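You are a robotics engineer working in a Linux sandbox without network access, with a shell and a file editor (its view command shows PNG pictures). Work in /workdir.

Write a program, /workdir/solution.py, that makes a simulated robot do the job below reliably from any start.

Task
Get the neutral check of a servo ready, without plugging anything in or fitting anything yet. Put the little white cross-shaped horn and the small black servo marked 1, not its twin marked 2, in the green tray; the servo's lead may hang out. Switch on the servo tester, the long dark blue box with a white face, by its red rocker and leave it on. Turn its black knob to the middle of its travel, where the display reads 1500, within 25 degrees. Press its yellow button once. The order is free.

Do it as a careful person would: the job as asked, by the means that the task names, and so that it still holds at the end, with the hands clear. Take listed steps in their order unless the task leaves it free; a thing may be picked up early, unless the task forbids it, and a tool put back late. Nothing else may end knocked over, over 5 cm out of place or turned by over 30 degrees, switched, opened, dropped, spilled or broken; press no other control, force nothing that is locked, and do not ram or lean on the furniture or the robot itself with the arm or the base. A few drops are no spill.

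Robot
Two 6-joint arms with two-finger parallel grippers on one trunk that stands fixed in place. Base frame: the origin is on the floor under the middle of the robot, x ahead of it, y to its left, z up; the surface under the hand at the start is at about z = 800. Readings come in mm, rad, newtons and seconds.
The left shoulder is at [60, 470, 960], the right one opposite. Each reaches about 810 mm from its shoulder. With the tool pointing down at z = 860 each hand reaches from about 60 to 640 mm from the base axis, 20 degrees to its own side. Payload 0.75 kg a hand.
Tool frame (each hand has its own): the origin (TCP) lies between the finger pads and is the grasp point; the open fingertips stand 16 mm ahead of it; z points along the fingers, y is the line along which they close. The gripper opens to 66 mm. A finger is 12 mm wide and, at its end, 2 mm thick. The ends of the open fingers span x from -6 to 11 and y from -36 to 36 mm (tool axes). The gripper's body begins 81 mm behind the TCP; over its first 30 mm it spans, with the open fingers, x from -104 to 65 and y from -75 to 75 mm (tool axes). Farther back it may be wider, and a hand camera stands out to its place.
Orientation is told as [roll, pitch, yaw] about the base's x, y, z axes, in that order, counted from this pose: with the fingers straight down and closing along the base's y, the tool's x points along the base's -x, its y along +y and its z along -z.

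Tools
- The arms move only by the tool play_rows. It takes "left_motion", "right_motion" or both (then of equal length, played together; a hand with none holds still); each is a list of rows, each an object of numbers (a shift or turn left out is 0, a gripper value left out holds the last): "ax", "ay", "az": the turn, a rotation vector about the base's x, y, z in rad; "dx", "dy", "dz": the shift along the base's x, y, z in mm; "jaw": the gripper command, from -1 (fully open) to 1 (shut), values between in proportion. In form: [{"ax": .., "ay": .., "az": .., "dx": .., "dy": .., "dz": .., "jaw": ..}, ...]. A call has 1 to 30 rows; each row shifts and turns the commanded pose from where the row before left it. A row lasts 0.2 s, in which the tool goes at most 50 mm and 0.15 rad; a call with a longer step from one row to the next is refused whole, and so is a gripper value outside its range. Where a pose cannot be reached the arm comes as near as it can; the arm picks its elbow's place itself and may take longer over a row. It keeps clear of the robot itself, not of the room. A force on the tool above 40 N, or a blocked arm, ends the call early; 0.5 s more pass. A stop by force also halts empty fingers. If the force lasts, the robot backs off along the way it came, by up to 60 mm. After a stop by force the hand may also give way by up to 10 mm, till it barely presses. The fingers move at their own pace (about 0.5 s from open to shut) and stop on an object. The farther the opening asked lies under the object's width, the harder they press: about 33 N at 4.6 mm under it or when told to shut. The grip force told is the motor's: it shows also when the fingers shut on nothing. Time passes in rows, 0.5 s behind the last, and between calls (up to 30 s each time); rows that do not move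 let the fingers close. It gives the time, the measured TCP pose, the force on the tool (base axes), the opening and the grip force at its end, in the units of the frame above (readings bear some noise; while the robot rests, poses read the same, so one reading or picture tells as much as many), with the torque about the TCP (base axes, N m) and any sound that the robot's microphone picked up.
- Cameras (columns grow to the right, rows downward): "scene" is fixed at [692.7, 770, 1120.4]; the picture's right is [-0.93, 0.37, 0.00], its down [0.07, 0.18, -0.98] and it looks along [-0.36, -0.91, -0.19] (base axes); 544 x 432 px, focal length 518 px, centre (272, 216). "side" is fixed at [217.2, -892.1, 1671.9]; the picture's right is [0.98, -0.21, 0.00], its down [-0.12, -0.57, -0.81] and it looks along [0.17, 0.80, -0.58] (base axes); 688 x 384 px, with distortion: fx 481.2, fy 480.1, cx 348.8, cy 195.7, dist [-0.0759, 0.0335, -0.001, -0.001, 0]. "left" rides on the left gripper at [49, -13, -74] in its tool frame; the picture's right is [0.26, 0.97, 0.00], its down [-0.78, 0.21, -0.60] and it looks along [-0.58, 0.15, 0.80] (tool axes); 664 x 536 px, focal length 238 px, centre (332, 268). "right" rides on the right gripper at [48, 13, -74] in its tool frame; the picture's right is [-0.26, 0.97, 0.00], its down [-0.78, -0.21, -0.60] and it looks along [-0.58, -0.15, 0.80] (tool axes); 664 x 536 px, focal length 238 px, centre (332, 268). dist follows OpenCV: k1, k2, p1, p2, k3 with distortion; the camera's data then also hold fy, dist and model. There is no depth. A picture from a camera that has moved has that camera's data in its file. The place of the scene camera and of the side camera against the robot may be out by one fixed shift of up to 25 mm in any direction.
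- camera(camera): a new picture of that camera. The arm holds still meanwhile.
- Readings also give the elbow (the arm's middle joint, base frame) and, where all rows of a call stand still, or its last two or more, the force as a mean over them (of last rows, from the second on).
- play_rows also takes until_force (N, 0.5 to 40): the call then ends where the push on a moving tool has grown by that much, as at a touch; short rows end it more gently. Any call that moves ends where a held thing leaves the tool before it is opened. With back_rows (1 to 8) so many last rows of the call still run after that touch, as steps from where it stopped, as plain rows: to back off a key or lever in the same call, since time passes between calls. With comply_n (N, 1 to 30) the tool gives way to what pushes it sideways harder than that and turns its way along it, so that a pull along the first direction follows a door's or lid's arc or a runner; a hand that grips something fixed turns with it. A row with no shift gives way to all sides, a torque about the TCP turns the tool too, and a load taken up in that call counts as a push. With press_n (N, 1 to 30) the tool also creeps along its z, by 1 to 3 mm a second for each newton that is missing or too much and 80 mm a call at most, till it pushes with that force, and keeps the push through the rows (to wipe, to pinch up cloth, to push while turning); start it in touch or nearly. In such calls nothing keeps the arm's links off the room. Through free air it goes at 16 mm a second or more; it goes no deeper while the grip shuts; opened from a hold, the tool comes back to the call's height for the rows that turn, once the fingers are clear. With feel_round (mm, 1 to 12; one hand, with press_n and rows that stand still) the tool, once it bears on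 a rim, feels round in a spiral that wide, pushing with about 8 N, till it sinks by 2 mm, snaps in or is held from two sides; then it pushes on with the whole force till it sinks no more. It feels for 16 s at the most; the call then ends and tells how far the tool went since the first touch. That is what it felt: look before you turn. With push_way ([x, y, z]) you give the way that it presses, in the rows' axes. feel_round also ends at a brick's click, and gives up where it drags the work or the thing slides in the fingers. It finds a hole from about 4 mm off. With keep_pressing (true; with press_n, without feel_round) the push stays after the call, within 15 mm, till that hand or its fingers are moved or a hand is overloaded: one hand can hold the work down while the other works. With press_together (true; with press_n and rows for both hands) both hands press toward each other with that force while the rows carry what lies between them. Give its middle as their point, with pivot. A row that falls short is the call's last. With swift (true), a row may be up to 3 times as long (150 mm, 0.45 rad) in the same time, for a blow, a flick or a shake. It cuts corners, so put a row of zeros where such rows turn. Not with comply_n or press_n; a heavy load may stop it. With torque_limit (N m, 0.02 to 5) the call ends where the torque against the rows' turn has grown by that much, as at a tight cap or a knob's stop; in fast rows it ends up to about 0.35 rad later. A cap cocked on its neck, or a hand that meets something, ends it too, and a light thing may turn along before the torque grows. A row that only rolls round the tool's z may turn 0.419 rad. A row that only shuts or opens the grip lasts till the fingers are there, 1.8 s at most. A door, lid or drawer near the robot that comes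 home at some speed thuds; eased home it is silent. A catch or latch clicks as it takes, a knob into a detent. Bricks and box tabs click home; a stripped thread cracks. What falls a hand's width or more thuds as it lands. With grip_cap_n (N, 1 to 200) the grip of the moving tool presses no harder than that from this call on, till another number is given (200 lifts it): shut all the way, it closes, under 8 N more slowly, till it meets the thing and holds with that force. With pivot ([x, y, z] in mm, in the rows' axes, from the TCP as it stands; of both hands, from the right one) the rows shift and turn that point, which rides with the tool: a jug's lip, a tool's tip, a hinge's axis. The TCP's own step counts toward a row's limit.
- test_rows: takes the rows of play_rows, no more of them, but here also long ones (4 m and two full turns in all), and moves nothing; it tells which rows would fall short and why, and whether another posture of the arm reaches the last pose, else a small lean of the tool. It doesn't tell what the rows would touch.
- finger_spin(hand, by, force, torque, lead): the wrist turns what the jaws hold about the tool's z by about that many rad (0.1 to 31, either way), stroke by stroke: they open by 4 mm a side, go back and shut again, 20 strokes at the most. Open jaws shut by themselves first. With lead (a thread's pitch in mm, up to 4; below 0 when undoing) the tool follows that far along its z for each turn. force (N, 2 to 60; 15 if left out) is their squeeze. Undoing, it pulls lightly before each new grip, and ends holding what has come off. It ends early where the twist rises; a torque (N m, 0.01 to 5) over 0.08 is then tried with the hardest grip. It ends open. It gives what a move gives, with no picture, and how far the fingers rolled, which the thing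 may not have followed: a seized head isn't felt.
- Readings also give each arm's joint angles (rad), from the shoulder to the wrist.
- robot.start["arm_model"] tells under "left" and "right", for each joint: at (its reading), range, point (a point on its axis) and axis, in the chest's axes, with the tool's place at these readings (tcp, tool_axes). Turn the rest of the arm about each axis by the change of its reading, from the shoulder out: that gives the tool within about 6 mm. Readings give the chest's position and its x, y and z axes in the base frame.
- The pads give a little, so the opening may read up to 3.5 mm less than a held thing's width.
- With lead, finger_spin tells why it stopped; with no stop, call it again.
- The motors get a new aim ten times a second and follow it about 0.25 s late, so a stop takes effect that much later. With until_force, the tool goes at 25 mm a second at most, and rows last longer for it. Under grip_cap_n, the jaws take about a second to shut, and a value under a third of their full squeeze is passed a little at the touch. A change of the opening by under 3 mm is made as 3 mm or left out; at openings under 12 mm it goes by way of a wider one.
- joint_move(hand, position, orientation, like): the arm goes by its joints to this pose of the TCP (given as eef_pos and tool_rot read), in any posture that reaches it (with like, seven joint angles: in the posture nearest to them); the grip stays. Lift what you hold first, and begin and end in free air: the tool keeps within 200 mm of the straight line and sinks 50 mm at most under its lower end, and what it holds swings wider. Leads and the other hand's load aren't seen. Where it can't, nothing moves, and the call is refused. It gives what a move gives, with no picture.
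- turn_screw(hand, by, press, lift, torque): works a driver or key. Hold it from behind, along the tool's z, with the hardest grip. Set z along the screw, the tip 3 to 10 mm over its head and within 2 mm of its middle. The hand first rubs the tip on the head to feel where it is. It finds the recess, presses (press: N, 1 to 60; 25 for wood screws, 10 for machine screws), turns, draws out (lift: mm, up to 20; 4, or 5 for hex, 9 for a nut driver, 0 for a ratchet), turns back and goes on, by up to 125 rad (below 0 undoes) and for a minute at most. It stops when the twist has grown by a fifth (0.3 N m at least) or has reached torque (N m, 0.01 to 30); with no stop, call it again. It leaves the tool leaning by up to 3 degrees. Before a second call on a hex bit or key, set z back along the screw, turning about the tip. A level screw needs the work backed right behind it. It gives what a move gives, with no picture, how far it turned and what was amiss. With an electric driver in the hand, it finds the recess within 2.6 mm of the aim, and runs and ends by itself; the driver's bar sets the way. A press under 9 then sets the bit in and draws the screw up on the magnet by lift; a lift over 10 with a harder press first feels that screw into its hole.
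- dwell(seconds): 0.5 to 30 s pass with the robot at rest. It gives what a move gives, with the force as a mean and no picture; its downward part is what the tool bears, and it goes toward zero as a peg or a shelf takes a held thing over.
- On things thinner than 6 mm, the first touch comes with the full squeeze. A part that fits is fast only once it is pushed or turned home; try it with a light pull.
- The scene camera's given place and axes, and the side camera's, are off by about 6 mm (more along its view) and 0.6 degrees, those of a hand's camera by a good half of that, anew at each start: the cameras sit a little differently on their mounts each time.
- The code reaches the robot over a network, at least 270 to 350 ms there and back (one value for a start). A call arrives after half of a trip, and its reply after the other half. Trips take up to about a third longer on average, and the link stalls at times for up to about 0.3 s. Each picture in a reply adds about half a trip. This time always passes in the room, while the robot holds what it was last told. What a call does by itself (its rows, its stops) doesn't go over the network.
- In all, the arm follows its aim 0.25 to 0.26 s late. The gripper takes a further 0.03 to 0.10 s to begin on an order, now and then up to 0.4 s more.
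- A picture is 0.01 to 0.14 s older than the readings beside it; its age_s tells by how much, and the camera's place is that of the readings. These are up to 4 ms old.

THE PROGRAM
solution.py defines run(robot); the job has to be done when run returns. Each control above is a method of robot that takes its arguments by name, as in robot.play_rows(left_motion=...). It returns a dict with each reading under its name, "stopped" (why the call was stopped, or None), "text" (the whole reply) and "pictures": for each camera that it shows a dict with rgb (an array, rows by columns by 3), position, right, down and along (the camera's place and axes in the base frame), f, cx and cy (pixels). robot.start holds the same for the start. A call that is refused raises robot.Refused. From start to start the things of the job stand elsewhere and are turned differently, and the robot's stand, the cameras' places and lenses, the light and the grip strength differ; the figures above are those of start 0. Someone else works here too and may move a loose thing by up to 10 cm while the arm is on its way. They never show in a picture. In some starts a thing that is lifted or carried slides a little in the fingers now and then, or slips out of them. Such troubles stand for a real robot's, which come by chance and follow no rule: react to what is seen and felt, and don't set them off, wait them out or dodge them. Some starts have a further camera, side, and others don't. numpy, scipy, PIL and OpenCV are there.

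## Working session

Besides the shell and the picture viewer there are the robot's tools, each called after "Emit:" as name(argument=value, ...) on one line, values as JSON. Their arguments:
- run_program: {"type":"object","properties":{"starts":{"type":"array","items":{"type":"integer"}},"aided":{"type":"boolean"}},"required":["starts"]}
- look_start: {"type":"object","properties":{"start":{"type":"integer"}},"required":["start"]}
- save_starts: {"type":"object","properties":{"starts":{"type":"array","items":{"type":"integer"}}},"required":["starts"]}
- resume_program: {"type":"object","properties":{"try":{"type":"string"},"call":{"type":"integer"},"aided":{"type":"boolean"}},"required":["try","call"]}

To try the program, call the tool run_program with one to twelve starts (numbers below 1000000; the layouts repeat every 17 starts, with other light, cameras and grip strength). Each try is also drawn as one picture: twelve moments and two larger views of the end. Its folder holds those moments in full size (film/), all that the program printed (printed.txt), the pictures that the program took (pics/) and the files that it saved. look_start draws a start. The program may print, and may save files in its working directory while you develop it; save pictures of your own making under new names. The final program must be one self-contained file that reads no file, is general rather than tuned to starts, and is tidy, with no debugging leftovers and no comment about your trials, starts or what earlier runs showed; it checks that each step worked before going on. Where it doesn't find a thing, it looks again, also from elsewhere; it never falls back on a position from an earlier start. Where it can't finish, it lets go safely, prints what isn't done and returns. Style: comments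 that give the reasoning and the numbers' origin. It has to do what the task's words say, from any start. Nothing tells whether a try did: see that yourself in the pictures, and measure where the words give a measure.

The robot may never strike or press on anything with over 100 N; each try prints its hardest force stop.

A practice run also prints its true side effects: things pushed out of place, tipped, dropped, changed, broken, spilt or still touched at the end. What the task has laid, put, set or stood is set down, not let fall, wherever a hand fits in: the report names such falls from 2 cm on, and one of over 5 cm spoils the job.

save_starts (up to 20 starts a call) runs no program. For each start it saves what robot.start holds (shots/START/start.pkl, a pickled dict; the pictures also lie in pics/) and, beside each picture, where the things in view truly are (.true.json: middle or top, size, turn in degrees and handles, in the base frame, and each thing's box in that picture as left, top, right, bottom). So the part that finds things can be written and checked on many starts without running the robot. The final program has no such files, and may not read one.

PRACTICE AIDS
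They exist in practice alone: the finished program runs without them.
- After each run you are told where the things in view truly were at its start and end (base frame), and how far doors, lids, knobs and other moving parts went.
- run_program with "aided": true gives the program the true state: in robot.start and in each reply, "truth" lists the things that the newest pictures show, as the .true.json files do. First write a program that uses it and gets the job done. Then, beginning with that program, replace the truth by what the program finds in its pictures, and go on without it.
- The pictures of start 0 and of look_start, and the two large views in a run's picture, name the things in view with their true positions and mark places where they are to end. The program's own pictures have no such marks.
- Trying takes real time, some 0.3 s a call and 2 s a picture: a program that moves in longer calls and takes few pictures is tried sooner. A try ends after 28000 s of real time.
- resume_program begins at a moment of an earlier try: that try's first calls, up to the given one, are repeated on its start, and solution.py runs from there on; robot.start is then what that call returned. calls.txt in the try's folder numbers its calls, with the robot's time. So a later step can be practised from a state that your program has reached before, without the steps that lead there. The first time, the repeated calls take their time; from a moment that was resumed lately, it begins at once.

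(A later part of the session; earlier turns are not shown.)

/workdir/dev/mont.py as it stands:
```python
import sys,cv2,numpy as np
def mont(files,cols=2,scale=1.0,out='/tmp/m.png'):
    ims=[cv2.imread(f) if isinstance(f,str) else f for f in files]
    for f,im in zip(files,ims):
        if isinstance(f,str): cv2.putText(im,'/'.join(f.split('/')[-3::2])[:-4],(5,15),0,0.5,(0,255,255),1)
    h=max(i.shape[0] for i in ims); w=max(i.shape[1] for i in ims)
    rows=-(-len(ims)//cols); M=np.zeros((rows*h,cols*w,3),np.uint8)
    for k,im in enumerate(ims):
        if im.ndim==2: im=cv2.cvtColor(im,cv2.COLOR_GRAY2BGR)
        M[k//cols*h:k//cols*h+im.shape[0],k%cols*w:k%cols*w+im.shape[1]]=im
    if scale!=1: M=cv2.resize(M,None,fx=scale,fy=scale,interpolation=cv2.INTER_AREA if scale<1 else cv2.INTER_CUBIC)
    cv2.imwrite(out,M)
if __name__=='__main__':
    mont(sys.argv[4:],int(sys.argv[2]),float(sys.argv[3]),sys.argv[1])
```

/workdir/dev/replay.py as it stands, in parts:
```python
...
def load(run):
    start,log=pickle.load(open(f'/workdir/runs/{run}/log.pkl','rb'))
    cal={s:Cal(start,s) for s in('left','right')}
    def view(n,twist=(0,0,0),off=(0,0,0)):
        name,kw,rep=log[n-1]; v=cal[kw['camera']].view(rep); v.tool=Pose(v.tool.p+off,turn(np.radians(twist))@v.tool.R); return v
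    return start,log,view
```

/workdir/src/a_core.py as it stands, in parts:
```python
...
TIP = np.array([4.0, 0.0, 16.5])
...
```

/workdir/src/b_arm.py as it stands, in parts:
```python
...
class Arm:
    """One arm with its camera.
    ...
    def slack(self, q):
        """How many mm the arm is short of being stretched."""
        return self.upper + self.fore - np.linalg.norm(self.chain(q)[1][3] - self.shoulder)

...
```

```bash
cd /workdir && cat src/e_fetch.py; cat dev/rec.py dev/wrap.py dev/notes.sh
```

```text
# --------------------------------------------------------------------------- horn and servo

class Horn:
    """Taken across its short arms (17 mm), fingertips on the bench, as it is only 4 mm high."""
    name, pattern = "the horn", HORN
    opening, width, force = 28, (11, 21), 15
    headings, grasp, clearance = (0, 180), np.zeros(3), 0
    view_height = 220
    carry = BENCH + 42                      # just over the tray's rim, so a slip is a short fall
    room, best_distance = 26, 250           # it goes to a near corner, leaving the rest to the servo

    @staticmethod
    def spot(view, near, radius):
        # The horn scores about 0.95, the white gear and other things 0.7 at the most.
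        return next((pose for score, pose in HORN.search(view, near, radius) if score > 0.82), None)

    @staticmethod
    def lies_in(view, tray):
        # Nothing else in the tray is white and of this shape, and the lead may lie across it.
        return any(score > 0.6 and inside(tray, view.on_plane(view.project(pose.p), BENCH + 7), 2)
                   for score, pose in HORN.search(view, tray.p, 75))


class Servo:
    """Taken across its mounting tabs (32 mm), away from its lead and above the wires on the bench."""
    name, pattern = "servo 1", LABEL
    opening, width, force = 43, (19, 36), 20
    headings, grasp, clearance = (90, 270), np.array([0, 5.5, 0]), 3
    view_height = 170                       # from here the number is 8 pixels high
    carry = BENCH + 180                     # the lead hangs 130 mm down and must not sweep the bench
    room, best_distance = 29, 690           # far in, if in reach: on the rim the stiff lead props it up

    @staticmethod
    def spot(view, near, radius):
        # A label scores 0.8 to 0.9, other things 0.7 at the most.
        return next((pose for score, pose in LABEL.search(view, near, radius, 5)
                     if score > 0.72 and label_number(view, pose) == 1), None)

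    @staticmethod
    def lies_in(view, tray):
        # Whichever side is up, only its body covers a square of 11 mm; horn, lead and plug do not.
        places, covered = tray_floor(view, tray)
        body = cv2.erode(cv2.morphologyEx(covered, cv2.MORPH_CLOSE, np.ones((3, 3))), np.ones((11, 11)),
                         borderValue=0) > 0
        return body.sum() > 40 and inside(tray, tray(places[body].mean(0)), 9)


def holds(arm, part):
    return arm.jaw == 1 and part.width[0] < arm.gap < part.width[1]


def grasp_pose(arm, part, pose):
    """The most upright pose with level fingertips in which the arm can take the part, or None."""
    facing = azimuth(-arm.pose.R[:, 0])
    for lean in range(0, 51, 2):            # beyond that the hand's camera comes down on the bench
        # Leaning lowers one edge of the fingertips, which lies 5 mm from their middle.
        point = np.r_[pose(part.grasp)[:2], BENCH + part.clearance + 5 * np.sin(np.radians(lean))]
        for heading in sorted(pose.yaw + np.array(part.headings), key=lambda h: abs(wrap(h - facing))):
            if least_lean(arm, point, [heading], TIP, [lean]) is not None:
                return tips_at(point, attitude(heading, lean))
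    return None


def pick(arm, part, view, seen):
    """Home in on a part seen in a view, take it and lift it. Returns the pose that it was taken in."""
    tracker = Tracker(arm, part.pattern.height)
    pose = tracker.add(view, seen)
    arm.grip(part.opening)
    heights, unseen = [75, 35, 15], 0
    for _ in range(10):
        target = grasp_pose(arm, part, pose)
        if target is None:
            raise Failed(f"{part.name} is out of reach")
        if not heights:
            break
        height = heights.pop(0)
        arm.travel(target.shifted(UP * height))
        if height < 40:
            arm.settle(target.shifted(UP * height), 2.5)
        view = arm.look()
        seen = part.spot(view, pose.p, 50)
        NOTE('sight', part.name, height, seen and seen.p)
        if seen is None:
            unseen += 1                     # once may be glare; twice, and it is gone
            if unseen > 1:
                raise Failed(f"{part.name} is no longer where it was seen")
            continue
        before, pose, unseen = pose, tracker.add(view, seen), 0
        NOTE('   ', pose.p, round(pose.yaw), 'twist', np.degrees(turn_between(np.eye(3), arm.twist)), arm.offset, round(tracker.solve()[1], 1))
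        if np.linalg.norm(pose.p - before.p) > 5 + height / 4:
            arm.rise(BENCH + 60)
            heights = [55, 30, 15]
    else:
        raise Failed(f"{part.name} does not keep its place")
    arm.settle(target.shifted(UP * 12), 1.2)
    if part.clearance:
        arm.settle(target)
        above = arm.tip[2] - target(TIP)[2]
    else:
        above = arm.lower_onto(target)
    NOTE('at', arm.tip - target(TIP), arm.reading[arm.side + '_force']); CAM(arm)
    if above > 6:
        raise Failed(f"the fingers met something above {part.name}")
    arm.grip(0, part.force)
    NOTE('gap', arm.gap)
    if not holds(arm, part):
        raise Failed(f"the fingers missed {part.name}")
    taken = arm.pose
    arm.rise(BENCH + 35, 15)
    if not holds(arm, part):
        raise Failed(f"{part.name} did not come up")
    return taken


def release(arm, part):
    """Open only as far as frees the part, so that the fingers keep off walls and neighbours."""
    arm.grip(min(arm.gap + 11, part.opening))
    arm.rise(BENCH + 70, 15)


# --------------------------------------------------------------------------- the job

OTHER = {"left": "right", "right": "left"}
TRIES = 6


class Job:
    def __init__(self, robot):
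        self.arms = {side: Arm(robot, side) for side in OTHER}
        self.first_views = [arm.look(robot.start["pictures"][side]) for side, arm in self.arms.items()]
        self.tray = max((find_tray(view) for view in self.first_views), key=lambda found: found[1])[0]
        self.parked = set()
        self.last_seen = {}
        self.in_hand = None                       # the part, and the pose in which it was taken
        self.set_down = set()

    def park(self, arm):
        """Open, and 200 mm up in front of its own shoulder, where the other arm never comes."""
        if arm.side not in self.parked:
            arm.rise(CLEAR)
            arm.jaw = -1.0
            arm.travel(tips_at([arm.shoulder[0] + 230, 0.85 * arm.shoulder[1], BENCH + 200], attitude(0, 0)))
            self.parked.add(arm.side)

    def use(self, side):
        self.park(self.arms[OTHER[side]])
        self.parked.discard(side)
        return self.arms[side]

    def withdraw(self, arm, opening):
        """After a mishap: let go of what was gripped in vain, and lift the hand clear."""
        with suppress(Failed):
            if self.in_hand is None and arm.jaw == 1:
                arm.grip(opening)
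            arm.rise(CLEAR if self.in_hand is None else self.in_hand[0].carry)

    # ---- the tester

    def work_tester(self):
        """Returns what is not done. The knob precedes the button, which takes the value off the display."""
        tester, undone = Tester(self.arms["left"]), []
        for name, step in (("switching the tester on", tester.switch_on),
                           ("turning the knob to 1500", tester.centre_knob),
                           ("pressing the yellow button", tester.press_button)):
            for _ in range(3):
                try:
                    self.use("left")
                    if tester.pose is None:
                        tester.find(self.first_views)
                    step()
                    break
                except Failed as reason:
                    trouble = reason
                    NOTE('FAILED', reason); CAM(tester.arm)
                    self.withdraw(tester.arm, 38)
            else:
                undone.append(f"{name}: {trouble}")
        return undone

    # ---- finding

    def locate_tray(self, arm):
        """Find the tray afresh from two heights, which also levels the arm. Returns the nearer view."""
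        for guess in chain([self.tray], (find_tray(view)[0] for view, _ in scan(arm, 280))):
            tracker = Tracker(arm, BENCH)
            for height, enough in ((270, 0.35), (190, 0.6)):
                views, guess = views_of(arm, guess.p, height) if guess else (), None
                for view in views:
                    seen, share = find_tray(view)
                    if share > enough:
                        guess = tracker.add(view, seen) if share > 0.6 else seen.levelled(BENCH)
                        break
            if guess:
                self.tray = guess
                NOTE('tray', arm.side, guess.p, round(guess.yaw), round(share, 2), np.degrees(turn_between(np.eye(3), arm.twist)), arm.offset)
                return view
        raise Failed("the green tray was not found")

    def glimpses(self, arm, part):
        """Places worth a close look: where the part last was, then whatever resembles it from afar."""
        if part in self.last_seen:
            yield self.last_seen[part]
        first = ((view, view.camera.p + [150, 0, 0]) for view in self.first_views)
        for view, point in chain(first, scan(arm, part.view_height + 20)):
            for score, pose in part.pattern.search(view, point, 300, 5):
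                if score > 0.74:
                    yield view.on_plane(view.project(pose.p), part.pattern.height)

    def locate(self, arm, part):
        """A close view that shows the part and its pose there, or (None, None)."""
        visited = []
        for near in self.glimpses(arm, part):
            if (np.linalg.norm((near - arm.shoulder)[:2]) > 780
                    or any(np.linalg.norm(near - other) < 30 for other in visited)):
                continue
            visited.append(near)
            for view in views_of(arm, near, part.view_height):
                seen = part.spot(view, near, 170)
                NOTE('locate', part.name, near, seen and seen.p)
                if seen is not None:
                    self.last_seen[part] = seen.p
                    return view, seen
        return None, None

    def tray_is_there(self, arm):
        """From close above, only part of the outline shows: enough to confirm and refine its place."""
        pose, seen, fits = fit_tray(arm.look(), self.tray, 0.5)
        NOTE('there', pose.p - self.tray.p, seen.sum(), fits.sum())
        if fits.sum() < max(25, 0.6 * seen.sum()):
            return False
        self.tray = pose.levelled(BENCH)
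        return True

    def shows_in_tray(self, arm, part, view):
        return any(part.lies_in(other, self.tray) for other in chain([view], views_of(arm, self.tray.p, 210)))

    # ---- carrying

    def set_pose(self, arm, spot):
        """The hand keeps the lean that it took the part with, if it can, so the part comes down flat."""
        part, taken = self.in_hand
        point, underside = self.tray(spot), taken.inverse()(taken(TIP) * [1, 1, 0] + UP * BENCH)
        leans = range(int(np.degrees(np.arccos(-taken.R[2, 2]))), 59)
        lean = least_lean(arm, point, [arm.heading(point)], underside, leans)
        if lean is None:
            raise Failed(f"the tray is out of reach of the hand that has {part.name}")
        return tips_at(point, attitude(arm.heading(point), lean), underside)

    def set_in_tray(self, arm, view):
        """Carry the held part to a free place in the tray, lower it till it rests, and let go."""
        part = self.in_hand[0]
        spot = free_spot(view, self.tray, part.room, arm.shoulder, part.best_distance)
        arm.rise(part.carry)
        arm.glide(arm.lifted(self.set_pose(arm, spot), part.carry), 30)
        for height in (BENCH + 110, BENCH + 42):
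            if height <= part.carry:
                arm.glide(arm.lifted(self.set_pose(arm, spot), height), 20)
                if not self.tray_is_there(arm):
                    raise Failed("the tray is no longer where it was seen")
        target = self.set_pose(arm, spot)
        arm.glide(target.shifted(UP * 14), 15)
        above = arm.lower_onto(target)
        NOTE('rest', round(above, 1), spot, arm.gap, arm.reading[arm.side + '_force']); CAM(arm)
        # Resting high may come from a part that has slid in the fingers, or from the tray's rim.
        if above > 7 and not self.tray_is_there(arm):
            raise Failed("the tray is no longer where it was seen")
        self.in_hand = None
        self.last_seen[part] = self.tray(spot)
        self.set_down.add(part)
        release(arm, part)

    def put_back(self, arm):
        """What cannot be brought to the tray is set down where it was taken."""
        part, taken = self.in_hand
        with suppress(Failed):
            arm.rise(part.carry)
            arm.glide(arm.lifted(taken, part.carry), 30)
            arm.glide(taken.shifted(UP * 14), 20)
        with suppress(Failed):
            arm.lower_onto(taken)
        self.in_hand = None
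        with suppress(Failed):
            release(arm, part)

    def fetch(self, part, side):
        """Bring a part into the tray and look that it lies there, starting over after each mishap.

        Returns what is not done, and the side of the arm that is now over the bench.
        """
        trouble = f"{part.name} was not found within reach"
        for attempt in range(TRIES + 1):
            arm = self.arms[side]
            try:
                self.use(side)
                if self.in_hand is None:
                    arm.jaw = -1.0
                tray_view = self.locate_tray(arm)
                if self.in_hand is None:
                    if (part in self.set_down or attempt > 2) and self.shows_in_tray(arm, part, tray_view):
                        return [], side
                    if attempt == TRIES:
                        break
                    self.set_down.discard(part)
                    view, seen = self.locate(arm, part)
                    if seen is None or grasp_pose(arm, part, seen) is None:
                        side = OTHER[side]
                        continue
                    self.in_hand = part, pick(arm, part, view, seen)
                self.set_in_tray(arm, tray_view)
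            except Failed as reason:
                trouble = reason
                NOTE('FAILED', reason); CAM(arm)
                if self.in_hand is not None and not holds(arm, part):
                    self.in_hand, self.last_seen[part] = None, arm.tip * [1, 1, 0] + UP * BENCH
                self.withdraw(arm, part.opening)
        if self.in_hand is not None:
            self.put_back(self.arms[side])
        return [f"putting {part.name} in the tray: {trouble}"], side


def run(robot):
    job = Job(robot)
    undone = job.work_tester()
    horn_undone, _ = job.fetch(Horn, "left")
    servo_undone, side = job.fetch(Servo, "right")
    if not horn_undone:                           # the servo or its lead may have disturbed it
        horn_undone, _ = job.fetch(Horn, side)
    for arm in job.arms.values():
        with suppress(Failed):
            job.park(arm)
    undone += horn_undone + servo_undone
    print("\n".join("Not done: " + what for what in undone) or "The neutral check is ready.")

import pickle as _pk
class Rec:
    """dev only: records every call"""
    def __init__(s,robot):
        s.r=robot; s.log=[]; s.start=robot.start; s.Refused=robot.Refused; s.last=robot.start; s.f=open('notes.txt','w')
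    def __getattr__(s,name):
        def call(**kw):
            rep=getattr(s.r,name)(**kw)
            s.last={**{k:v for k,v in s.last.items() if k not in('pictures','truth','arm_model')},**rep}
            s.log.append((name,kw,s.last))
            if rep.get('stopped'): s.note('STOPPED',len(s.log),rep['stopped'])
            for l in rep['text'].split('\n'):
                if 'sound' in l or 'heard' in l: s.note('SOUND',len(s.log),l)
            return rep
        return call
    def note(s,*a): print(f'[{len(s.log)}]',*a,file=s.f,flush=True)
    def save(s): _pk.dump((s.start,s.log),open('log.pkl','wb'))
def thing(rep,name):
    return [x for x in rep['truth'] if x['name']==name and 'centre' in x][0]
np.set_printoptions(suppress=True,linewidth=200,precision=1)
_run=run
def run(robot):
    global NOTE,CAM
    r=Rec(robot); NOTE=r.note; CAM=lambda arm: r.camera(camera=arm.side)
    _d=Tester.display
    def disp(s):
        x=_d(s); NOTE('display',x); return x
    Tester.display=disp
    try: _run(r)
    finally:
        Tester.display=_d; r.save()
for d in /workdir/runs/$1_start*; do echo "== $d"; grep -E "${2:-.}" $d/notes.txt | cut -c1-${3:-170}; done
```

Emit:
run_program(starts=[53,57,59])

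```text
start 53: the program ran to its end; ended at 400 s after 233 calls; force stops 1, the hardest at 40 N; side effects: none; picture: runs/009_start53/film.png
truly, at the start (base frame, mm): cross servo horn middle [357.0, 270.0, 802.0], turned -110.0 degrees; passed parts tray top [391.0, 155.0, 803.0], turned 32.0 degrees; number one micro servo middle [637.0, -100.0, 806.0], turned -40.0 degrees; passed parts tray middle [391.0, 155.0, 811.0], turned 32.0 degrees; tester power switch middle [684.0, 289.0, 830.0], turned to -0.0 degrees (shut 0.0, open 24.0); pulse knob middle [687.0, 145.0, 833.0], turned to 67.5 degrees (shut 0.0, open 270.0); centre button middle [666.0, 255.0, 830.0], slid to -0.0 (shut 0.0, open 2.0); power bank middle [511.0, -63.0, 807.0], turned -84.0 degrees; brass standoff middle [497.0, 183.0, 802.0], turned -50.0 degrees; servo holder middle [535.0, 260.0, 808.0], turned -90.0 degrees; battery pack middle [535.0, 400.0, 829.0], turned -80.0 degrees; small nylon gear middle [350.0, 500.0, 804.0], turned -90.0 degrees; cable tie middle [516.0, -185.0, 802.0], turned 91.0 degrees; motor wire middle [571.0, -61.0, 803.0]; battery pack middle [508.0, 458.0, 807.0], turned -104.0 degrees; motor wire middle [577.0, -59.0, 804.0]
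truly, at the end (base frame, mm): cross servo horn middle [345.0, 144.0, 806.0], turned -47.0 degrees; passed parts tray top [394.0, 153.0, 803.0], turned 32.0 degrees; number one micro servo middle [386.0, 127.0, 810.0], turned -33.0 degrees; passed parts tray middle [394.0, 153.0, 811.0], turned 32.0 degrees; tester power switch middle [684.0, 289.0, 830.0], turned to 23.7 degrees (shut 0.0, open 24.0); pulse knob middle [687.0, 145.0, 833.0], turned to 131.7 degrees (shut 0.0, open 270.0); centre button middle [666.0, 255.0, 830.0], slid to -0.0 (shut 0.0, open 2.0); small nylon gear middle [350.0, 500.0, 804.0], turned -90.0 degrees; battery pack middle [508.0, 458.0, 807.0], turned -104.0 degrees; battery pack middle [535.0, 400.0, 829.0], turned -80.0 degrees; splitter board middle [515.0, -325.0, 804.0], turned -102.0 degrees; wire offcut middle [500.0, -511.0, 801.0], turned -80.0 degrees; servo holder middle [535.0, 260.0, 808.0], turned -90.0 degrees; battery pack middle [544.0, 540.0, 807.0], turned -81.0 degrees; splitter board middle [590.0, -400.0, 804.0], turned -82.0 degrees; parts scale tare button middle [504.0, 620.0, 819.0], slid to -0.0 (shut 0.0, open 2.0)
truly, parts that move: tester power switch turns from 0 (shut) to 24 (open) degrees: -0 at the start, -0 to 24 on the way, 23.7 at the end; pulse knob turns from 0 (shut) to 270 (open) degrees: 67.5 at the start, 67.5 to 131.7 on the way, 131.7 at the end; centre button slides from 0 (shut) to 2 (open) mm: -0 at the start, -0 to 2 on the way, -0 at the end; sweep button slides from 0 (shut) to 2 (open) mm: -0 at the start, -0 to -0 on the way, -0 at the end; store button slides from 0 (shut) to 2 (open) mm: -0 at the start, -0 to -0 on the way, -0 at the end; charge button slides from 0 (shut)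 to 2 (open) mm: -0 at the start, -0 to -0 on the way, -0 at the end; parts scale tare button slides from 0 (shut) to 2 (open) mm: -0 at the start, -0 to -0 on the way, -0 at the end; number two servo shaft turns from -90 (shut) to 90 (open) degrees: 20 at the start, 20 to 20 on the way, 20 at the end
The neutral check is ready.

start 57: the program ran to its end; ended at 490 s after 277 calls; force stops 9, the hardest at 40 N; side effects: none; picture: runs/009_start57/film.png
truly, at the start (base frame, mm): cross servo horn middle [343.0, 199.0, 802.0], turned -109.0 degrees; passed parts tray top [372.0, -94.0, 803.0], turned -86.0 degrees; number one micro servo middle [637.0, -200.0, 806.0], turned -40.0 degrees; passed parts tray middle [372.0, -94.0, 811.0], turned -86.0 degrees; tester power switch middle [684.0, 189.0, 830.0], turned to -0.0 degrees (shut 0.0, open 24.0); pulse knob middle [687.0, 45.0, 833.0], turned to 67.5 degrees (shut 0.0, open 270.0); centre button middle [666.0, 155.0, 830.0], slid to -0.0 (shut 0.0, open 2.0); power bank middle [511.0, -163.0, 807.0], turned -85.0 degrees; brass standoff middle [497.0, 83.0, 802.0], turned -50.0 degrees; cable tie middle [516.0, -285.0, 802.0], turned 91.0 degrees; servo holder middle [535.0, 160.0, 808.0], turned -90.0 degrees; motor wire middle [571.0, -161.0, 803.0]; motor wire middle [577.0, -159.0, 804.0]; big speed controller middle [585.0, -121.0, 805.0], turned -63.0 degrees; small nylon gear middle [350.0, 400.0, 804.0], turned -90.0 degrees; number two micro servo middle [585.0, -202.0, 806.0], turned -39.0 degrees
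truly, at the end (base frame, mm): cross servo horn middle [343.0, 199.0, 802.0], turned -109.0 degrees; passed parts tray top [372.0, -94.0, 803.0], turned -86.0 degrees; number one micro servo middle [637.0, -200.0, 806.0], turned -40.0 degrees; passed parts tray middle [372.0, -94.0, 811.0], turned -86.0 degrees; tester power switch middle [684.0, 189.0, 830.0], turned to 23.6 degrees (shut 0.0, open 24.0); pulse knob middle [687.0, 45.0, 833.0], turned to 131.8 degrees (shut 0.0, open 270.0); centre button middle [666.0, 155.0, 830.0], slid to -0.0 (shut 0.0, open 2.0); sweep button middle [666.0, 115.0, 830.0], slid to -0.0 (shut 0.0, open 2.0); servo holder middle [535.0, 160.0, 808.0], turned -90.0 degrees; battery pack middle [535.0, 300.0, 829.0], turned -80.0 degrees; store button middle [634.0, 357.0, 828.0], slid to -0.0 (shut 0.0, open 2.0); brass standoff middle [497.0, 83.0, 802.0], turned -50.0 degrees; battery charger middle [670.0, 360.0, 825.0], turned -90.0 degrees; charge button middle [634.0, 389.0, 828.0], slid to -0.0 (shut 0.0, open 2.0); single servo horn middle [830.0, 180.0, 806.0], turned -70.0 degrees; double servo horn middle [828.0, 140.0, 806.0], turned -45.0 degrees
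truly, parts that move: tester power switch turns from 0 (shut) to 24 (open) degrees: -0 at the start, -0 to 24 on the way, 23.6 at the end; pulse knob turns from 0 (shut) to 270 (open) degrees: 67.5 at the start, 67.5 to 131.8 on the way, 131.8 at the end; centre button slides from 0 (shut) to 2 (open) mm: -0 at the start, -0 to 2 on the way, -0 at the end; sweep button slides from 0 (shut) to 2 (open) mm: -0 at the start, -0 to -0 on the way, -0 at the end; store button slides from 0 (shut) to 2 (open) mm: -0 at the start, -0 to -0 on the way, -0 at the end; charge button slides from 0 (shut) to 2 (open) mm: -0 at the start, -0 to -0 on the way, -0 at the end; big controller power switch slides from 0 (shut) to 3 (open) mm: 0 at the start, 0 to 0 on the way, 0 at the end
Not done: putting the horn in the tray: the left hand cannot reach [ 285.   93. 1052.]
Not done: putting servo 1 in the tray: the left hand cannot reach [ 301.  398. 1022.]

start 59: the program crashed; ended at 276 s after 174 calls; force stops 2, the hardest at 40 N; side effects: horn is still touched; picture: runs/009_start59/film.png
truly, at the start (base frame, mm): cross servo horn middle [353.0, 356.0, 802.0], turned -31.0 degrees; passed parts tray top [393.0, 120.0, 803.0], turned -21.0 degrees; number one micro servo middle [637.0, -100.0, 806.0], turned -40.0 degrees; passed parts tray middle [393.0, 120.0, 811.0], turned -21.0 degrees; tester power switch middle [684.0, 289.0, 830.0], turned to -0.0 degrees (shut 0.0, open 24.0); pulse knob middle [687.0, 145.0, 833.0], turned to 67.5 degrees (shut 0.0, open 270.0); centre button middle [666.0, 255.0, 830.0], slid to -0.0 (shut 0.0, open 2.0); power bank middle [511.0, -63.0, 807.0], turned -84.0 degrees; cable tie middle [516.0, -185.0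, 802.0], turned 91.0 degrees; motor wire middle [571.0, -61.0, 803.0]; motor wire middle [577.0, -59.0, 804.0]; big speed controller middle [585.0, -21.0, 805.0], turned -63.0 degrees; number two micro servo middle [585.0, -102.0, 806.0], turned -39.0 degrees; servo lead middle [567.0, -163.0, 803.0]; brass standoff middle [497.0, 183.0, 802.0], turned -50.0 degrees; battery pack middle [535.0, 400.0, 829.0], turned -80.0 degrees
truly, at the end (base frame, mm): cross servo horn middle [351.0, 357.0, 839.0], turned -31.0 degrees; passed parts tray top [393.0, 120.0, 803.0], turned -21.0 degrees; number one micro servo middle [637.0, -100.0, 806.0], turned -40.0 degrees; passed parts tray middle [393.0, 120.0, 811.0], turned -21.0 degrees; tester power switch middle [684.0, 289.0, 830.0], turned to 23.6 degrees (shut 0.0, open 24.0); pulse knob middle [687.0, 145.0, 833.0], turned to 134.2 degrees (shut 0.0, open 270.0); centre button middle [666.0, 255.0, 830.0], slid to -0.0 (shut 0.0, open 2.0); battery pack middle [535.0, 400.0, 829.0], turned -80.0 degrees; battery pack middle [508.0, 458.0, 807.0], turned -104.0 degrees; servo holder middle [535.0, 260.0, 808.0], turned -90.0 degrees; brass standoff middle [497.0, 183.0, 802.0], turned -50.0 degrees; battery pack middle [544.0, 540.0, 807.0], turned -81.0 degrees; splitter board middle [515.0, -325.0, 804.0], turned -102.0 degrees; battery charger middle [670.0, 460.0, 825.0], turned -90.0 degrees; sweep button middle [666.0, 215.0, 830.0], slid to -0.0 (shut 0.0, open 2.0); splitter board middle [590.0, -400.0, 804.0], turned -82.0 degrees
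truly, parts that move: tester power switch turns from 0 (shut) to 24 (open) degrees: -0 at the start, -0 to 24 on the way, 23.6 at the end; pulse knob turns from 0 (shut) to 270 (open) degrees: 67.5 at the start, 67.5 to 134.2 on the way, 134.2 at the end; centre button slides from 0 (shut) to 2 (open) mm: -0 at the start, -0 to 2 on the way, -0 at the end; sweep button slides from 0 (shut) to 2 (open) mm: -0 at the start, -0 to -0 on the way, -0 at the end; big controller power switch slides from 0 (shut) to 3 (open) mm: 0 at the start, 0 to 0 on the way, 0 at the end; parts scale tare button slides from 0 (shut) to 2 (open) mm: -0 at the start, -0 to -0 on the way, -0 at the end
solution.py:1295: RuntimeWarning: invalid value encountered in arccos
  leans = range(int(np.degrees(np.arccos(-taken.R[2, 2]))), 59)
Traceback (most recent call last):
  File "solution.py", line 1414, in run
    try: _run(r)
         ~~~~^^^
  File "solution.py", line 1376, in run
    horn_undone, _ = job.fetch(Horn, "left")
                     ~~~~~~~~~^^^^^^^^^^^^^^
  File "solution.py", line 1361, in fetch
    self.set_in_tray(arm, tray_view)
    ~~~~~~~~~~~~~~~~^^^^^^^^^^^^^^^^
  File "solution.py", line 1306, in set_in_tray
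    arm.glide(arm.lifted(self.set_pose(arm, spot), part.carry), 30)
                         ~~~~~~~~~~~~~^^^^^^^^^^^
  File "solution.py", line 1295, in set_pose
    leans = range(int(np.degrees(np.arccos(-taken.R[2, 2]))), 59)
                  ~~~^^^^^^^^^^^^^^^^^^^^^^^^^^^^^^^^^^^^^^^
ValueError: cannot convert float NaN to integer
```

```bash
cd /workdir && sh dev/notes.sh 009 '.' 200 | head -150
```

```text
== /workdir/runs/009_start53
[12] display dark
[28] STOPPED 28 stopped in row 4 (left hand): the force on the tool passed its limit at 40 N (the readings are from after the stop); the commanded pose is now the measured one
[32] display dark
[48] SOUND 48 heard: click
[52] display 1000
[54] display 1000
[74] display 1280
[94] display 1480
[96] display 1480
[112] SOUND 112 heard: click
[116] display centred
[123] tray left [389.8 150.5 800. ] 30 1.0 [-1.4  0.9  0. ] [ 0.3 -0.7  1.6]
[126] locate the horn [361.4 273.8 804. ] [352.8 269.6 811.9]
[130] sight the horn 75 [356.9 270.4 805.3]
[130]     [358.3 269.5 804. ] 69 twist [-1.1  0.5  0.4] [ 0.3 -0.7 -1.7] 1.8
[133] sight the horn 35 [358.2 269.  803.4]
[133]     [358.3 268.9 804. ] 69 twist [-1.3  0.4  0.4] [ 0.3 -0.7 -1.4] 1.9
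[136] sight the horn 15 [358.3 268.4 803.2]
[136]     [358.4 268.6 804. ] 69 twist [-1.5  0.4  0.4] [ 0.3 -0.7 -1.1] 1.9
[143] at [ 0.7 -0.4 -1.7] [-1.2, 0.6, -5.3]
[145] gap 15.9
[150] there [ 2.2 -0.2 -2. ] 86 86
[156] rest 0.6 [-45.  20.   3.] 15.9 [-0.8, 0.0, -6.5]
[165] tray left [389.7 151.5 800. ] 30 1.0 [-1.4  1.   0.3] [ 0.3 -0.7 -0.4]
[175] tray right [387.  166.6 800. ] 34 0.84 [0.2 1.7 1.1] [0. 0. 1.]
[180] locate servo 1 [665.5 -97.4 812. ] [631.4 -98.3 816.1]
[184] sight servo 1 75 [632.7 -98.8 811.1]
[184]     [632.9 -98.9 812. ] -36 twist [-0.4  1.7  0.8] [ 0.   0.  -0.1] 0.5
[187] sight servo 1 35 [632.3 -96.8 810.7]
[187]     [631.  -96.5 812. ] -36 twist [0.7 2.8 0.4] [0.  0.  0.5] 1.3
[190] sight servo 1 15 [632.4 -94.1 810.7]
[190]     [631.6 -94.6 812. ] -37 twist [1.5 2.8 0.3] [0. 0. 1.] 2.6
[198] at [0.6 0.3 1.2] [8.7, 4.2, -2.2]
[200] gap 31.5
[209] there [-4.  -0.9  4.4] 115 100
[211] there [2.  0.9 4.2] 92 82
[215] rest 4.3 [-19. -17.   3.] 31.5 [-7.0, -14.8, -0.1]
[224] tray right [385.  165.8 800. ] 34 0.95 [0.7 3.6 0.5] [0.  0.  0.7]
[228] tray right [383.2 166.1 800. ] 34 0.94 [0.6 3.9 0.6] [0.  0.  0.5]
== /workdir/runs/009_start57
[12] display dark
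[29] SOUND 29 heard: click
[34] display 1000
[36] display 1000
[49] STOPPED 49 stopped in row 3 (left hand): the force on the tool passed its limit at 40 N (the readings are from after the stop); the commanded pose is now the measured one
[56] display 1040
[73] STOPPED 73 stopped in row 8 (left hand): the force on the tool passed its limit at 40 N (the readings are from after the stop); the commanded pose is now the measured one
[77] STOPPED 77 stopped in row 2 (left hand): the force on the tool passed its limit at 40 N (the readings are from after the stop); the commanded pose is now the measured one
[82] display 1080
[95] STOPPED 95 stopped in row 5 (left hand): the force on the tool passed its limit at 40 N (the readings are from after the stop); the commanded pose is now the measured one
[102] display 1170
[119] STOPPED 119 stopped in row 8 (left hand): the force on the tool passed its limit at 40 N (the readings are from after the stop); the commanded pose is now the measured one
[126] display 1210
[146] display 1330
[159] STOPPED 159 stopped in row 8 (left hand): the force on the tool passed its limit at 40 N (the readings are from after the stop); the commanded pose is now the measured one
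[166] display 1380
[179] STOPPED 179 stopped in row 9 (left hand): the force on the tool passed its limit at 40 N (the readings are from after the stop); the commanded pose is now the measured one
[186] display 1420
[201] STOPPED 201 stopped in row 8 (left hand): the force on the tool passed its limit at 40 N (the readings are from after the stop); the commanded pose is now the measured one
[208] display 1480
[210] display 1480
[228] SOUND 228 heard: click
[232] display 1480
[258] SOUND 258 heard: click
[260] STOPPED 260 stopped in row 5 (left hand): the force on the tool passed its limit at 40 N (the readings are from after the stop); the commanded pose is now the measured one
[263] display centred
[263] FAILED the left hand cannot reach [ 285.   93. 1052.]
[264] FAILED the left hand cannot reach [ 285.   93. 1052.]
[265] FAILED the left hand cannot reach [ 285.   93. 1052.]
[266] FAILED the left hand cannot reach [ 285.   93. 1052.]
[267] FAILED the left hand cannot reach [ 285.   93. 1052.]
[268] FAILED the left hand cannot reach [ 285.   93. 1052.]
[269] FAILED the left hand cannot reach [ 285.   93. 1052.]
[270] FAILED the left hand cannot reach [ 301.  398. 1022.]
[271] FAILED the left hand cannot reach [ 301.  398. 1022.]
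[272] FAILED the left hand cannot reach [ 301.  398. 1022.]
[273] FAILED the left hand cannot reach [ 301.  398. 1022.]
[274] FAILED the left hand cannot reach [ 301.  398. 1022.]
[275] FAILED the left hand cannot reach [ 301.  398. 1022.]
[276] FAILED the left hand cannot reach [ 301.  398. 1022.]
== /workdir/runs/009_start59
[13] display dark
[34] STOPPED 34 stopped in row 4 (left hand): the force on the tool passed its limit at 40 N (the readings are from after the stop); the commanded pose is now the measured one
[38] display dark
[58] STOPPED 58 stopped in row 4 (left hand): the force on the tool passed its limit at 40 N (the readings are from after the stop); the commanded pose is now the measured one
[62] display dark
[77] SOUND 77 heard: click
[82] display 1000
[84] display 1000
[105] display 1300
[123] display 1490
[125] display 1490
[138] SOUND 138 heard: click
[142] display centred
[149] tray left [393.3 122.2 800. ] 162 0.97 [ 3.1 -1.8 -0.1] [-2.1  1.4  0.5]
[153] locate the horn [340.9 338.7 804. ] [351.1 359.3 812.6]
[156] sight the horn 75 [349.6 357.5 806.2]
[156]     [350.1 356.1 804. ] 153 twist [ 2.5 -0.8 -0.7] [-2.1  1.4 -3. ] 1.8
[159] sight the horn 35 [349.1 356.5 804.4]
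[159]     [348.9 356.5 804. ] 153 twist [ 2.6 -0.4 -0.8] [-2.1  1.4 -3. ] 1.9
[162] sight the horn 15 [349.2 356.8 802.7]
[162]     [348.9 356.9 804. ] 153 twist [ 2.8 -0.2 -0.9] [-2.1  1.4 -2.6] 2.2
[171] at [-0.9  0.2 -2.3] [14.2, -4.4, -3.8]
[173] gap 15.9
```

```bash
cd /workdir && cat dev/lib.py dev/replay.py dev/t19.py; ls runs/009_start57 runs/009_start57/film
```

```text
import sys,pickle,glob,json,os
sys.path.insert(0,'/workdir/dev')
for f in sorted(glob.glob('/workdir/src/[a-x]_*.py')): exec(compile(open(f).read(),f,'exec'))
from mont import mont
np.set_printoptions(suppress=True,linewidth=200,precision=2)
def rd_tool(rep,side): return Pose(rep[side+'_eef_pos'],Rotation.from_euler('xyz',rep[side+'_tool_rot']).as_matrix()@FINGERS_DOWN)
def ortho_R(P): return Pose(P.p,Rotation.from_matrix(P.R).as_matrix())
class Cal:
    def __init__(s,start,side):
        s.side=side; pic=start['pictures'][side]; tool=rd_tool(start,side)
        s.given=ortho_R(tool.inverse()@camera_pose(pic))
        s.mount,s.q=fit_mount(View(pic,tool,s.given,start[side+'_finger_gap']))
    def view(s,rep):
        pic=rep['pictures'][s.side]
        v=View(pic,ortho_R(camera_pose(pic))@s.given.inverse(),s.mount,rep[s.side+'_finger_gap']); hide_gripper(v); return v
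def shot(i): return pickle.load(open(f'/workdir/shots/{i}/start.pkl','rb'))
def truth(i):
    d={}
    for c in ('scene','side','right','left'):
        f=f'/workdir/shots/{i}/pics/000_{c}.true.json'
        if os.path.exists(f):
            for t in json.load(open(f))['things']:
                if 'centre' in t: d[t['name']]=t
    return d
def bgr(a): return np.clip(a[...,::-1],0,255).astype('u1').copy()
def draw(v,pose,edges,seen=None,fits=None,s=2,box=None):
    im=cv2.resize(bgr(v.rgb*(0.6+0.4*v.free[...,None])),None,fx=s,fy=s,interpolation=cv2.INTER_CUBIC)
    px=v.project(pose(edges[:,0]))
    for k,u in enumerate(px):
        c=(255,0,0) if seen is not None and not seen[k] else (0,255,0) if fits is None or fits[k] else (0,0,255)
        cv2.circle(im,tuple(np.round((u+.5)*s-.5).astype(int)),1,c,-1)
    if box:
        c=np.clip(np.median(px,0),box,[664-box[0],536-box[1]]).astype(int)
        im=im[(c[1]-box[1])*s:(c[1]+box[1])*s,(c[0]-box[0])*s:(c[0]+box[0])*s]
    return im
from lib import *
def load(run):
    start,log=pickle.load(open(f'/workdir/runs/{run}/log.pkl','rb'))
    cal={s:Cal(start,s) for s in('left','right')}
    def view(n,twist=(0,0,0),off=(0,0,0)):
        name,kw,rep=log[n-1]; v=cal[kw['camera']].view(rep); v.tool=Pose(v.tool.p+off,turn(np.radians(twist))@v.tool.R); return v
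    return start,log,view
from lib import *
rows=[]
for d in sorted(glob.glob('/workdir/runs/00[6-9]_start*'))+sorted(glob.glob('/workdir/runs/01*_start*')):
    start,log=pickle.load(open(d+'/log.pkl','rb'))
    class Rb: pass
    Rb.start=start; A={s:Arm(Rb,s) for s in('left','right')}; prev=start
    for n,(name,kw,rep) in enumerate(log):
        if name=='play_rows':
            side='left' if 'left_motion' in kw else 'right'; a=A[side]
            def sp(r):
                a.reading=r; q=a.joints; return a.upper+a.fore-np.linalg.norm(a.chain(q)[1][3]-a.shoulder),q,a.read_pose
            s0,q0,P0=sp(prev); s1,q1,P1=sp(rep); F=np.linalg.norm(rep[side+'_force'])
            rows.append((s1,F))
            if rep['stopped']:
                m=kw[side+'_motion']; tot=np.sum([[r[k] for k in('dx','dy','dz')] for r in m],0)
                print(d[-11:],n+1,side,'spare',round(s0),round(s1),'rows',len(m),'tot',tot,'moved',P1.p-P0.p,'dq',(q1-q0)*1000,'F0',prev[side+'_force'],'F',rep[side+'_force'],rep['stopped'][:20])
        prev=rep
rows=np.array(rows); print(a.upper,a.fore,a.hand)
for lo,hi in((0,10),(10,15),(15,20),(20,25),(25,30),(30,40),(40,60),(60,100),(100,400)):
    r=rows[(rows[:,0]>=lo)&(rows[:,0]<hi),1]
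    if len(r): print(lo,hi,len(r),np.percentile(r,[50,90,100]))
runs/009_start57:
calls.txt
film
film.png
log.pkl
notes.txt
pics
printed.txt
solution.py

runs/009_start57/film:
00_0s.png
01_26s.png
02_49s.png
03_70s.png
04_98s.png
05_125s.png
06_166s.png
07_209s.png
08_262s.png
09_328s.png
10_408s.png
11_490s.png
```

View /workdir/runs/009_start57/film.png

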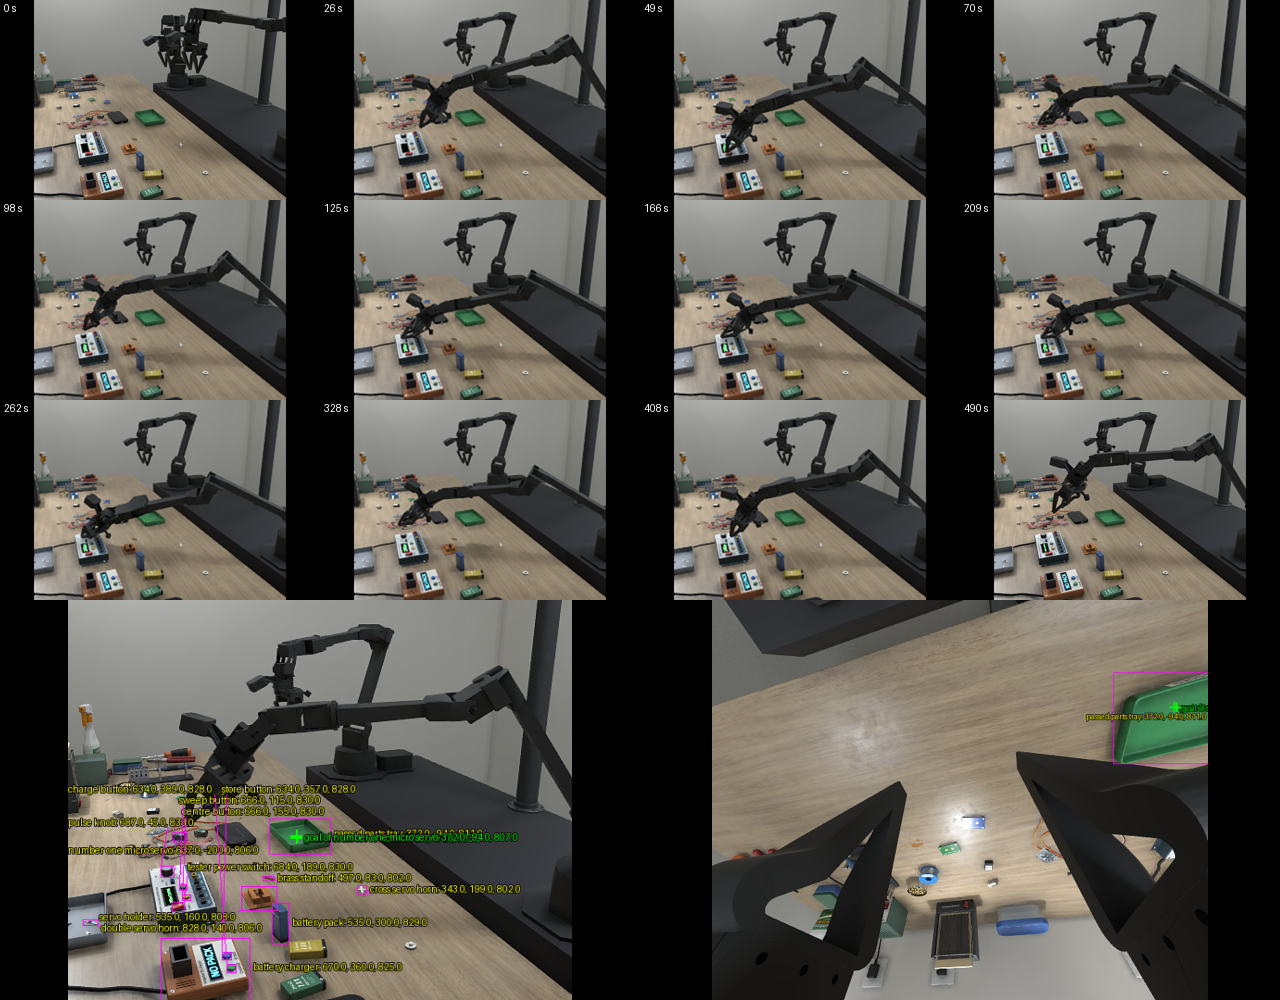

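```bash
cd /workdir && cat > dev/calls.py <<'E'
from lib import *
def calls(run,lo,hi):
    start,log=pickle.load(open(f'/workdir/runs/{run}/log.pkl','rb'))
    class Rb:
        Refused=Exception
        def joint_move(**k): raise Exception
    Rb.start=start; A={s:Arm(Rb,s) for s in('left','right')}; prev=start
    for n,(name,kw,rep) in enumerate(log,1):
        if lo<=n<=hi:
            if name=='camera': print(n,'camera',kw['camera'])
            else:
                side=kw.get('hand') or ('left' if 'left_motion' in kw else 'right'); a=A[side]
                def sp(r):
                    a.reading=r; q=a.joints; return a.slack(q),q,a.read_pose
                s0,q0,P0=sp(prev); s1,q1,P1=sp(rep)
                m=kw.get(side+'_motion',[]); tot=np.sum([[r[k] for k in('dx','dy','dz')] for r in m],0) if m else ''
                np.set_printoptions(precision=1)
                print(n,name[:5],side[0],len(m),'sl',round(s1),'tot',tot,'tip',P1(TIP),'dq',((q1-q0)*1000).round().astype(int),'F',np.round(rep[side+'_force']).astype(int),'gap',rep[side+'_finger_gap'],(rep['stopped'] or '')[:17],'CLICK' if 'click' in rep['text'] else '')
        prev=rep
if __name__=='__main__':
    for r in sys.argv[2:]:
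        calls(sys.argv[1],*map(int,r.split('-')));print()
E
cd dev; python3 calls.py 009_start53 20-30 40-50;  python3 calls.py 009_start57 40-52 66-79 
```

```text
20 play_ l 3 sl 54 tot [-0.9  0.5 -1.8] tip [693.6 284.1 838.9] dq [ 2  4  4 -7 -2  5] F [-9  1  2] gap 0.0  
21 play_ l 3 sl 54 tot [ 1.9 -1.9 -1.3] tip [693.2 283.8 836.2] dq [ 0  5  0 -7 -2  2] F [-18   4   5] gap 0.0  
22 play_ l 3 sl 54 tot [-2.3  0.7 -5.2] tip [694.6 283.4 836.3] dq [ 0  0  0  0 -8  0] F [ 7 -2  8] gap 0.0  
23 play_ l 3 sl 54 tot [-2.3  0.7 -5.2] tip [694.6 283.4 836.3] dq [0 0 0 3 1 0] F [ 9 -3  9] gap 0.0  
24 play_ l 3 sl 53 tot [-3.6  1.1 -7.7] tip [693.7 283.9 836.1] dq [ 0  0 -2 -3  7  1] F [-7  2  8] gap 0.0  
25 play_ l 3 sl 54 tot [-3.7  1.1 -7.6] tip [692.8 284.  835.9] dq [ 0 -4  5  1 -1  0] F [25 -6 15] gap 0.0  
26 play_ l 4 sl 54 tot [ -5.    1.5 -10.1] tip [692.1 284.1 835.8] dq [ 0  0  2 -1  3  0] F [ 8 -1 15] gap 0.0  
27 play_ l 4 sl 55 tot [ -6.5   2.  -12.4] tip [690.1 284.5 835.2] dq [ 0 -1  2  0  9  2] F [18 -6 20] gap 0.0  
28 play_ l 4 sl 55 tot [ -8.2   2.5 -14.5] tip [687.3 282.3 835.1] dq [-4 -4  1 -4  9  4] F [-6  2 -2] gap 0.0 stopped in row 4  
29 joint l 0 sl 55 tot  tip [687.6 283.2 835.3] dq [ 2  0  0  2  1 -2] F [-12   5  -4] gap 0.0  
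30 play_ l 4 sl 49 tot [-0.1  0.4 57.6] tip [687.5 283.  875.9] dq [  0 -47 -50  -4  96   2] F [-1  1 -8] gap 0.0  

40 camera left
41 play_ l 3 sl 53 tot [ 0.2 -0.1  7.3] tip [694.4 283.7 841.2] dq [ 0  0  0  0 -6  0] F [-3  0  0] gap 0.0  
42 play_ l 3 sl 54 tot [-1.6  0.7 -1.5] tip [693.3 284.1 838.4] dq [ 2  0  7  0 -3  0] F [10 -3  0] gap 0.0  
43 play_ l 4 sl 54 tot [  1.1  -1.9 -12.1] tip [694.7 284.2 836.6] dq [  0   3   1   0 -14   2] F [-23   6   2] gap 0.0  
44 play_ l 3 sl 54 tot [-2.3  0.7 -5.3] tip [694.7 284.2 836.5] dq [0 2 0 0 2 0] F [-7  1  4] gap 0.0  
45 play_ l 3 sl 54 tot [-2.3  0.7 -5.2] tip [694.8 284.2 836.4] dq [ 0  0  0  2 -2 -2] F [ 8 -3  9] gap 0.0  
46 play_ l 3 sl 54 tot [-3.6  1.1 -7.8] tip [694.1 284.4 836.2] dq [ 0  0 -1 -2  5  2] F [2 1 8] gap 0.0  
47 play_ l 3 sl 54 tot [-3.7  1.1 -7.7] tip [692.9 285.  834.9] dq [ 1  0  0 -5  7  5] F [ 5 -2 10] gap 0.0  
48 play_ l 4 sl 54 tot [ -5.1   1.6 -10.1] tip [692.2 285.2 834.2] dq [-1  0  1  4  4 -2] F [ 6  0 12] gap 0.0  CLICK
49 play_ l 4 sl 54 tot [ -6.6   2.  -12.4] tip [692.1 285.3 834. ] dq [ 1  0  0 -2  0  0] F [ 33 -10  18] gap 0.0  
50 play_ l 7 sl 47 tot [ 23.2  -6.6 119.9] tip [692.1 284.7 878.9] dq [  0 -51 -59  -9 110  12] F [14 -4 -5] gap 0.0  

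40 play_ l 4 sl 15 tot [ -1.8   0.1 -12.2] tip [698.4  50.4 881.2] dq [ -3   5  16  15 -22 -14] F [ 4 -3  5] gap 38.0  
41 camera left
42 play_ l 6 sl 16 tot [  1.    1.  -28.4] tip [698.3  49.1 854.8] dq [ -2  42   5  28 -40 -30] F [ 5 -6  5] gap 38.0  
43 play_ l 5 sl 16 tot [ 2.5  0.4 19.6] tip [698.6  51.6 851.5] dq [  2   0   7  18  -2 -17] F [ 0 -2 -1] gap 38.0  
44 play_ l 3 sl 16 tot [-0.2 -3.   4.2] tip [698.   49.9 852.1] dq [  0   0   0 -21  -4  21] F [-2  2 -2] gap 38.0  
45 camera left
46 play_ l 7 sl 19 tot [ -6.5   2.3 -46.1] tip [695.2  50.5 832.1] dq [  0  14  42  33 -55 -37] F [ 6 -5  5] gap 38.0  
47 play_ l 4 sl 19 tot [0. 0. 0.] tip [695.2  50.8 830.9] dq [-2  0  2  5  1 -3] F [-3  3  5] gap 21.6  
48 play_ l 8 sl 21 tot [ 5.1  1.  33.1] tip [694.8  49.9 831.4] dq [  30  -10   22 -304  -40  361] F [ 20 -16  -8] gap 21.6  
49 play_ l 8 sl 21 tot [ -2.4   2.2 -26.6] tip [694.7  49.8 831.5] dq [  1  -2   6 -14  -7  17] F [14 -9 -1] gap 21.6 stopped in row 3  
50 joint l 0 sl 21 tot  tip [694.7  49.8 831.5] dq [ 0  0  0  2  0 -1] F [11 -7 -2] gap 21.6  
51 play_ l 4 sl 21 tot [0. 0. 0.] tip [694.6  49.8 831.4] dq [-1  0 -2  0  2  0] F [-13   9   1] gap 37.6  
52 play_ l 10 sl 19 tot [-0.1 -0.3 61.4] tip [694.8  51.1 866.5] dq [  1 -47 -35   9  99  -7] F [-2  2 -9] gap 37.6  

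66 camera left
67 play_ l 8 sl 20 tot [ -6.3   5.6 -61.7] tip [693.6  51.2 835.1] dq [  2  -4  73  28 -62 -33] F [ 6 -4  6] gap 37.6  
68 play_ l 4 sl 20 tot [ 0.4 -1.2 -6.6] tip [693.4  50.8 828.7] dq [  2  11  -2 -17  -9  21] F [-24  18  10] gap 38.0  
69 play_ l 4 sl 19 tot [ 0.6 -1.2 11. ] tip [694.1  51.5 829.7] dq [  0   3 -16  -7  19   0] F [-23  21   4] gap 37.6  
70 play_ l 5 sl 18 tot [ 1.2 -1.3 18.2] tip [696.   50.7 833.7] dq [ 0  0 -7  7 -5 -5] F [ 21 -17  -3] gap 37.6  
71 play_ l 4 sl 20 tot [-1.5  1.  -4.5] tip [694.1  51.6 828.8] dq [ 0  0 16  3 -7  7] F [ 5 -4 -3] gap 37.6  
72 play_ l 4 sl 20 tot [0. 0. 0.] tip [694.1  51.4 829.4] dq [ -2   0   0  19   0 -23] F [ 8 -6  0] gap 22.0  
73 play_ l 8 sl 22 tot [2.2 3.3 1.3] tip [693.8  50.9 829.8] dq [  24  -14   33 -239  -53  283] F [-2  2  0] gap 22.0 stopped in row 8  
74 joint l 0 sl 23 tot  tip [694.2  50.8 829.5] dq [  0  -1   7   5 -14  -2] F [ 17 -13   5] gap 22.0  
75 play_ l 4 sl 23 tot [0. 0. 0.] tip [692.9  49.7 829.2] dq [ -3  -2   4   7   2 -10] F [-8  7  1] gap 37.6  
76 play_ l 9 sl 22 tot [-0.2 -1.3 62.8] tip [692.2  50.9 864.3] dq [  0 -58 -11 -13  80  14] F [ 24 -17  -7] gap 38.0  
77 play_ l 4 sl 23 tot [-1.1  0.8 18.1] tip [691.3  51.3 864.8] dq [ 0 -3  6  0  2  0] F [15 -9  2] gap 66.0 stopped in row 2  
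78 joint l 0 sl 23 tot  tip [690.6  51.4 862.9] dq [ 0 -2  3 -4 -3  0] F [ 14 -10   2] gap 66.0  
79 play_ l 6 sl 21 tot [ 1.7 -0.8 42.5] tip [690.3  51.9 875.1] dq [  0 -12 -24 -12  50  15] F [ -2   2 -10] gap 66.0  
```

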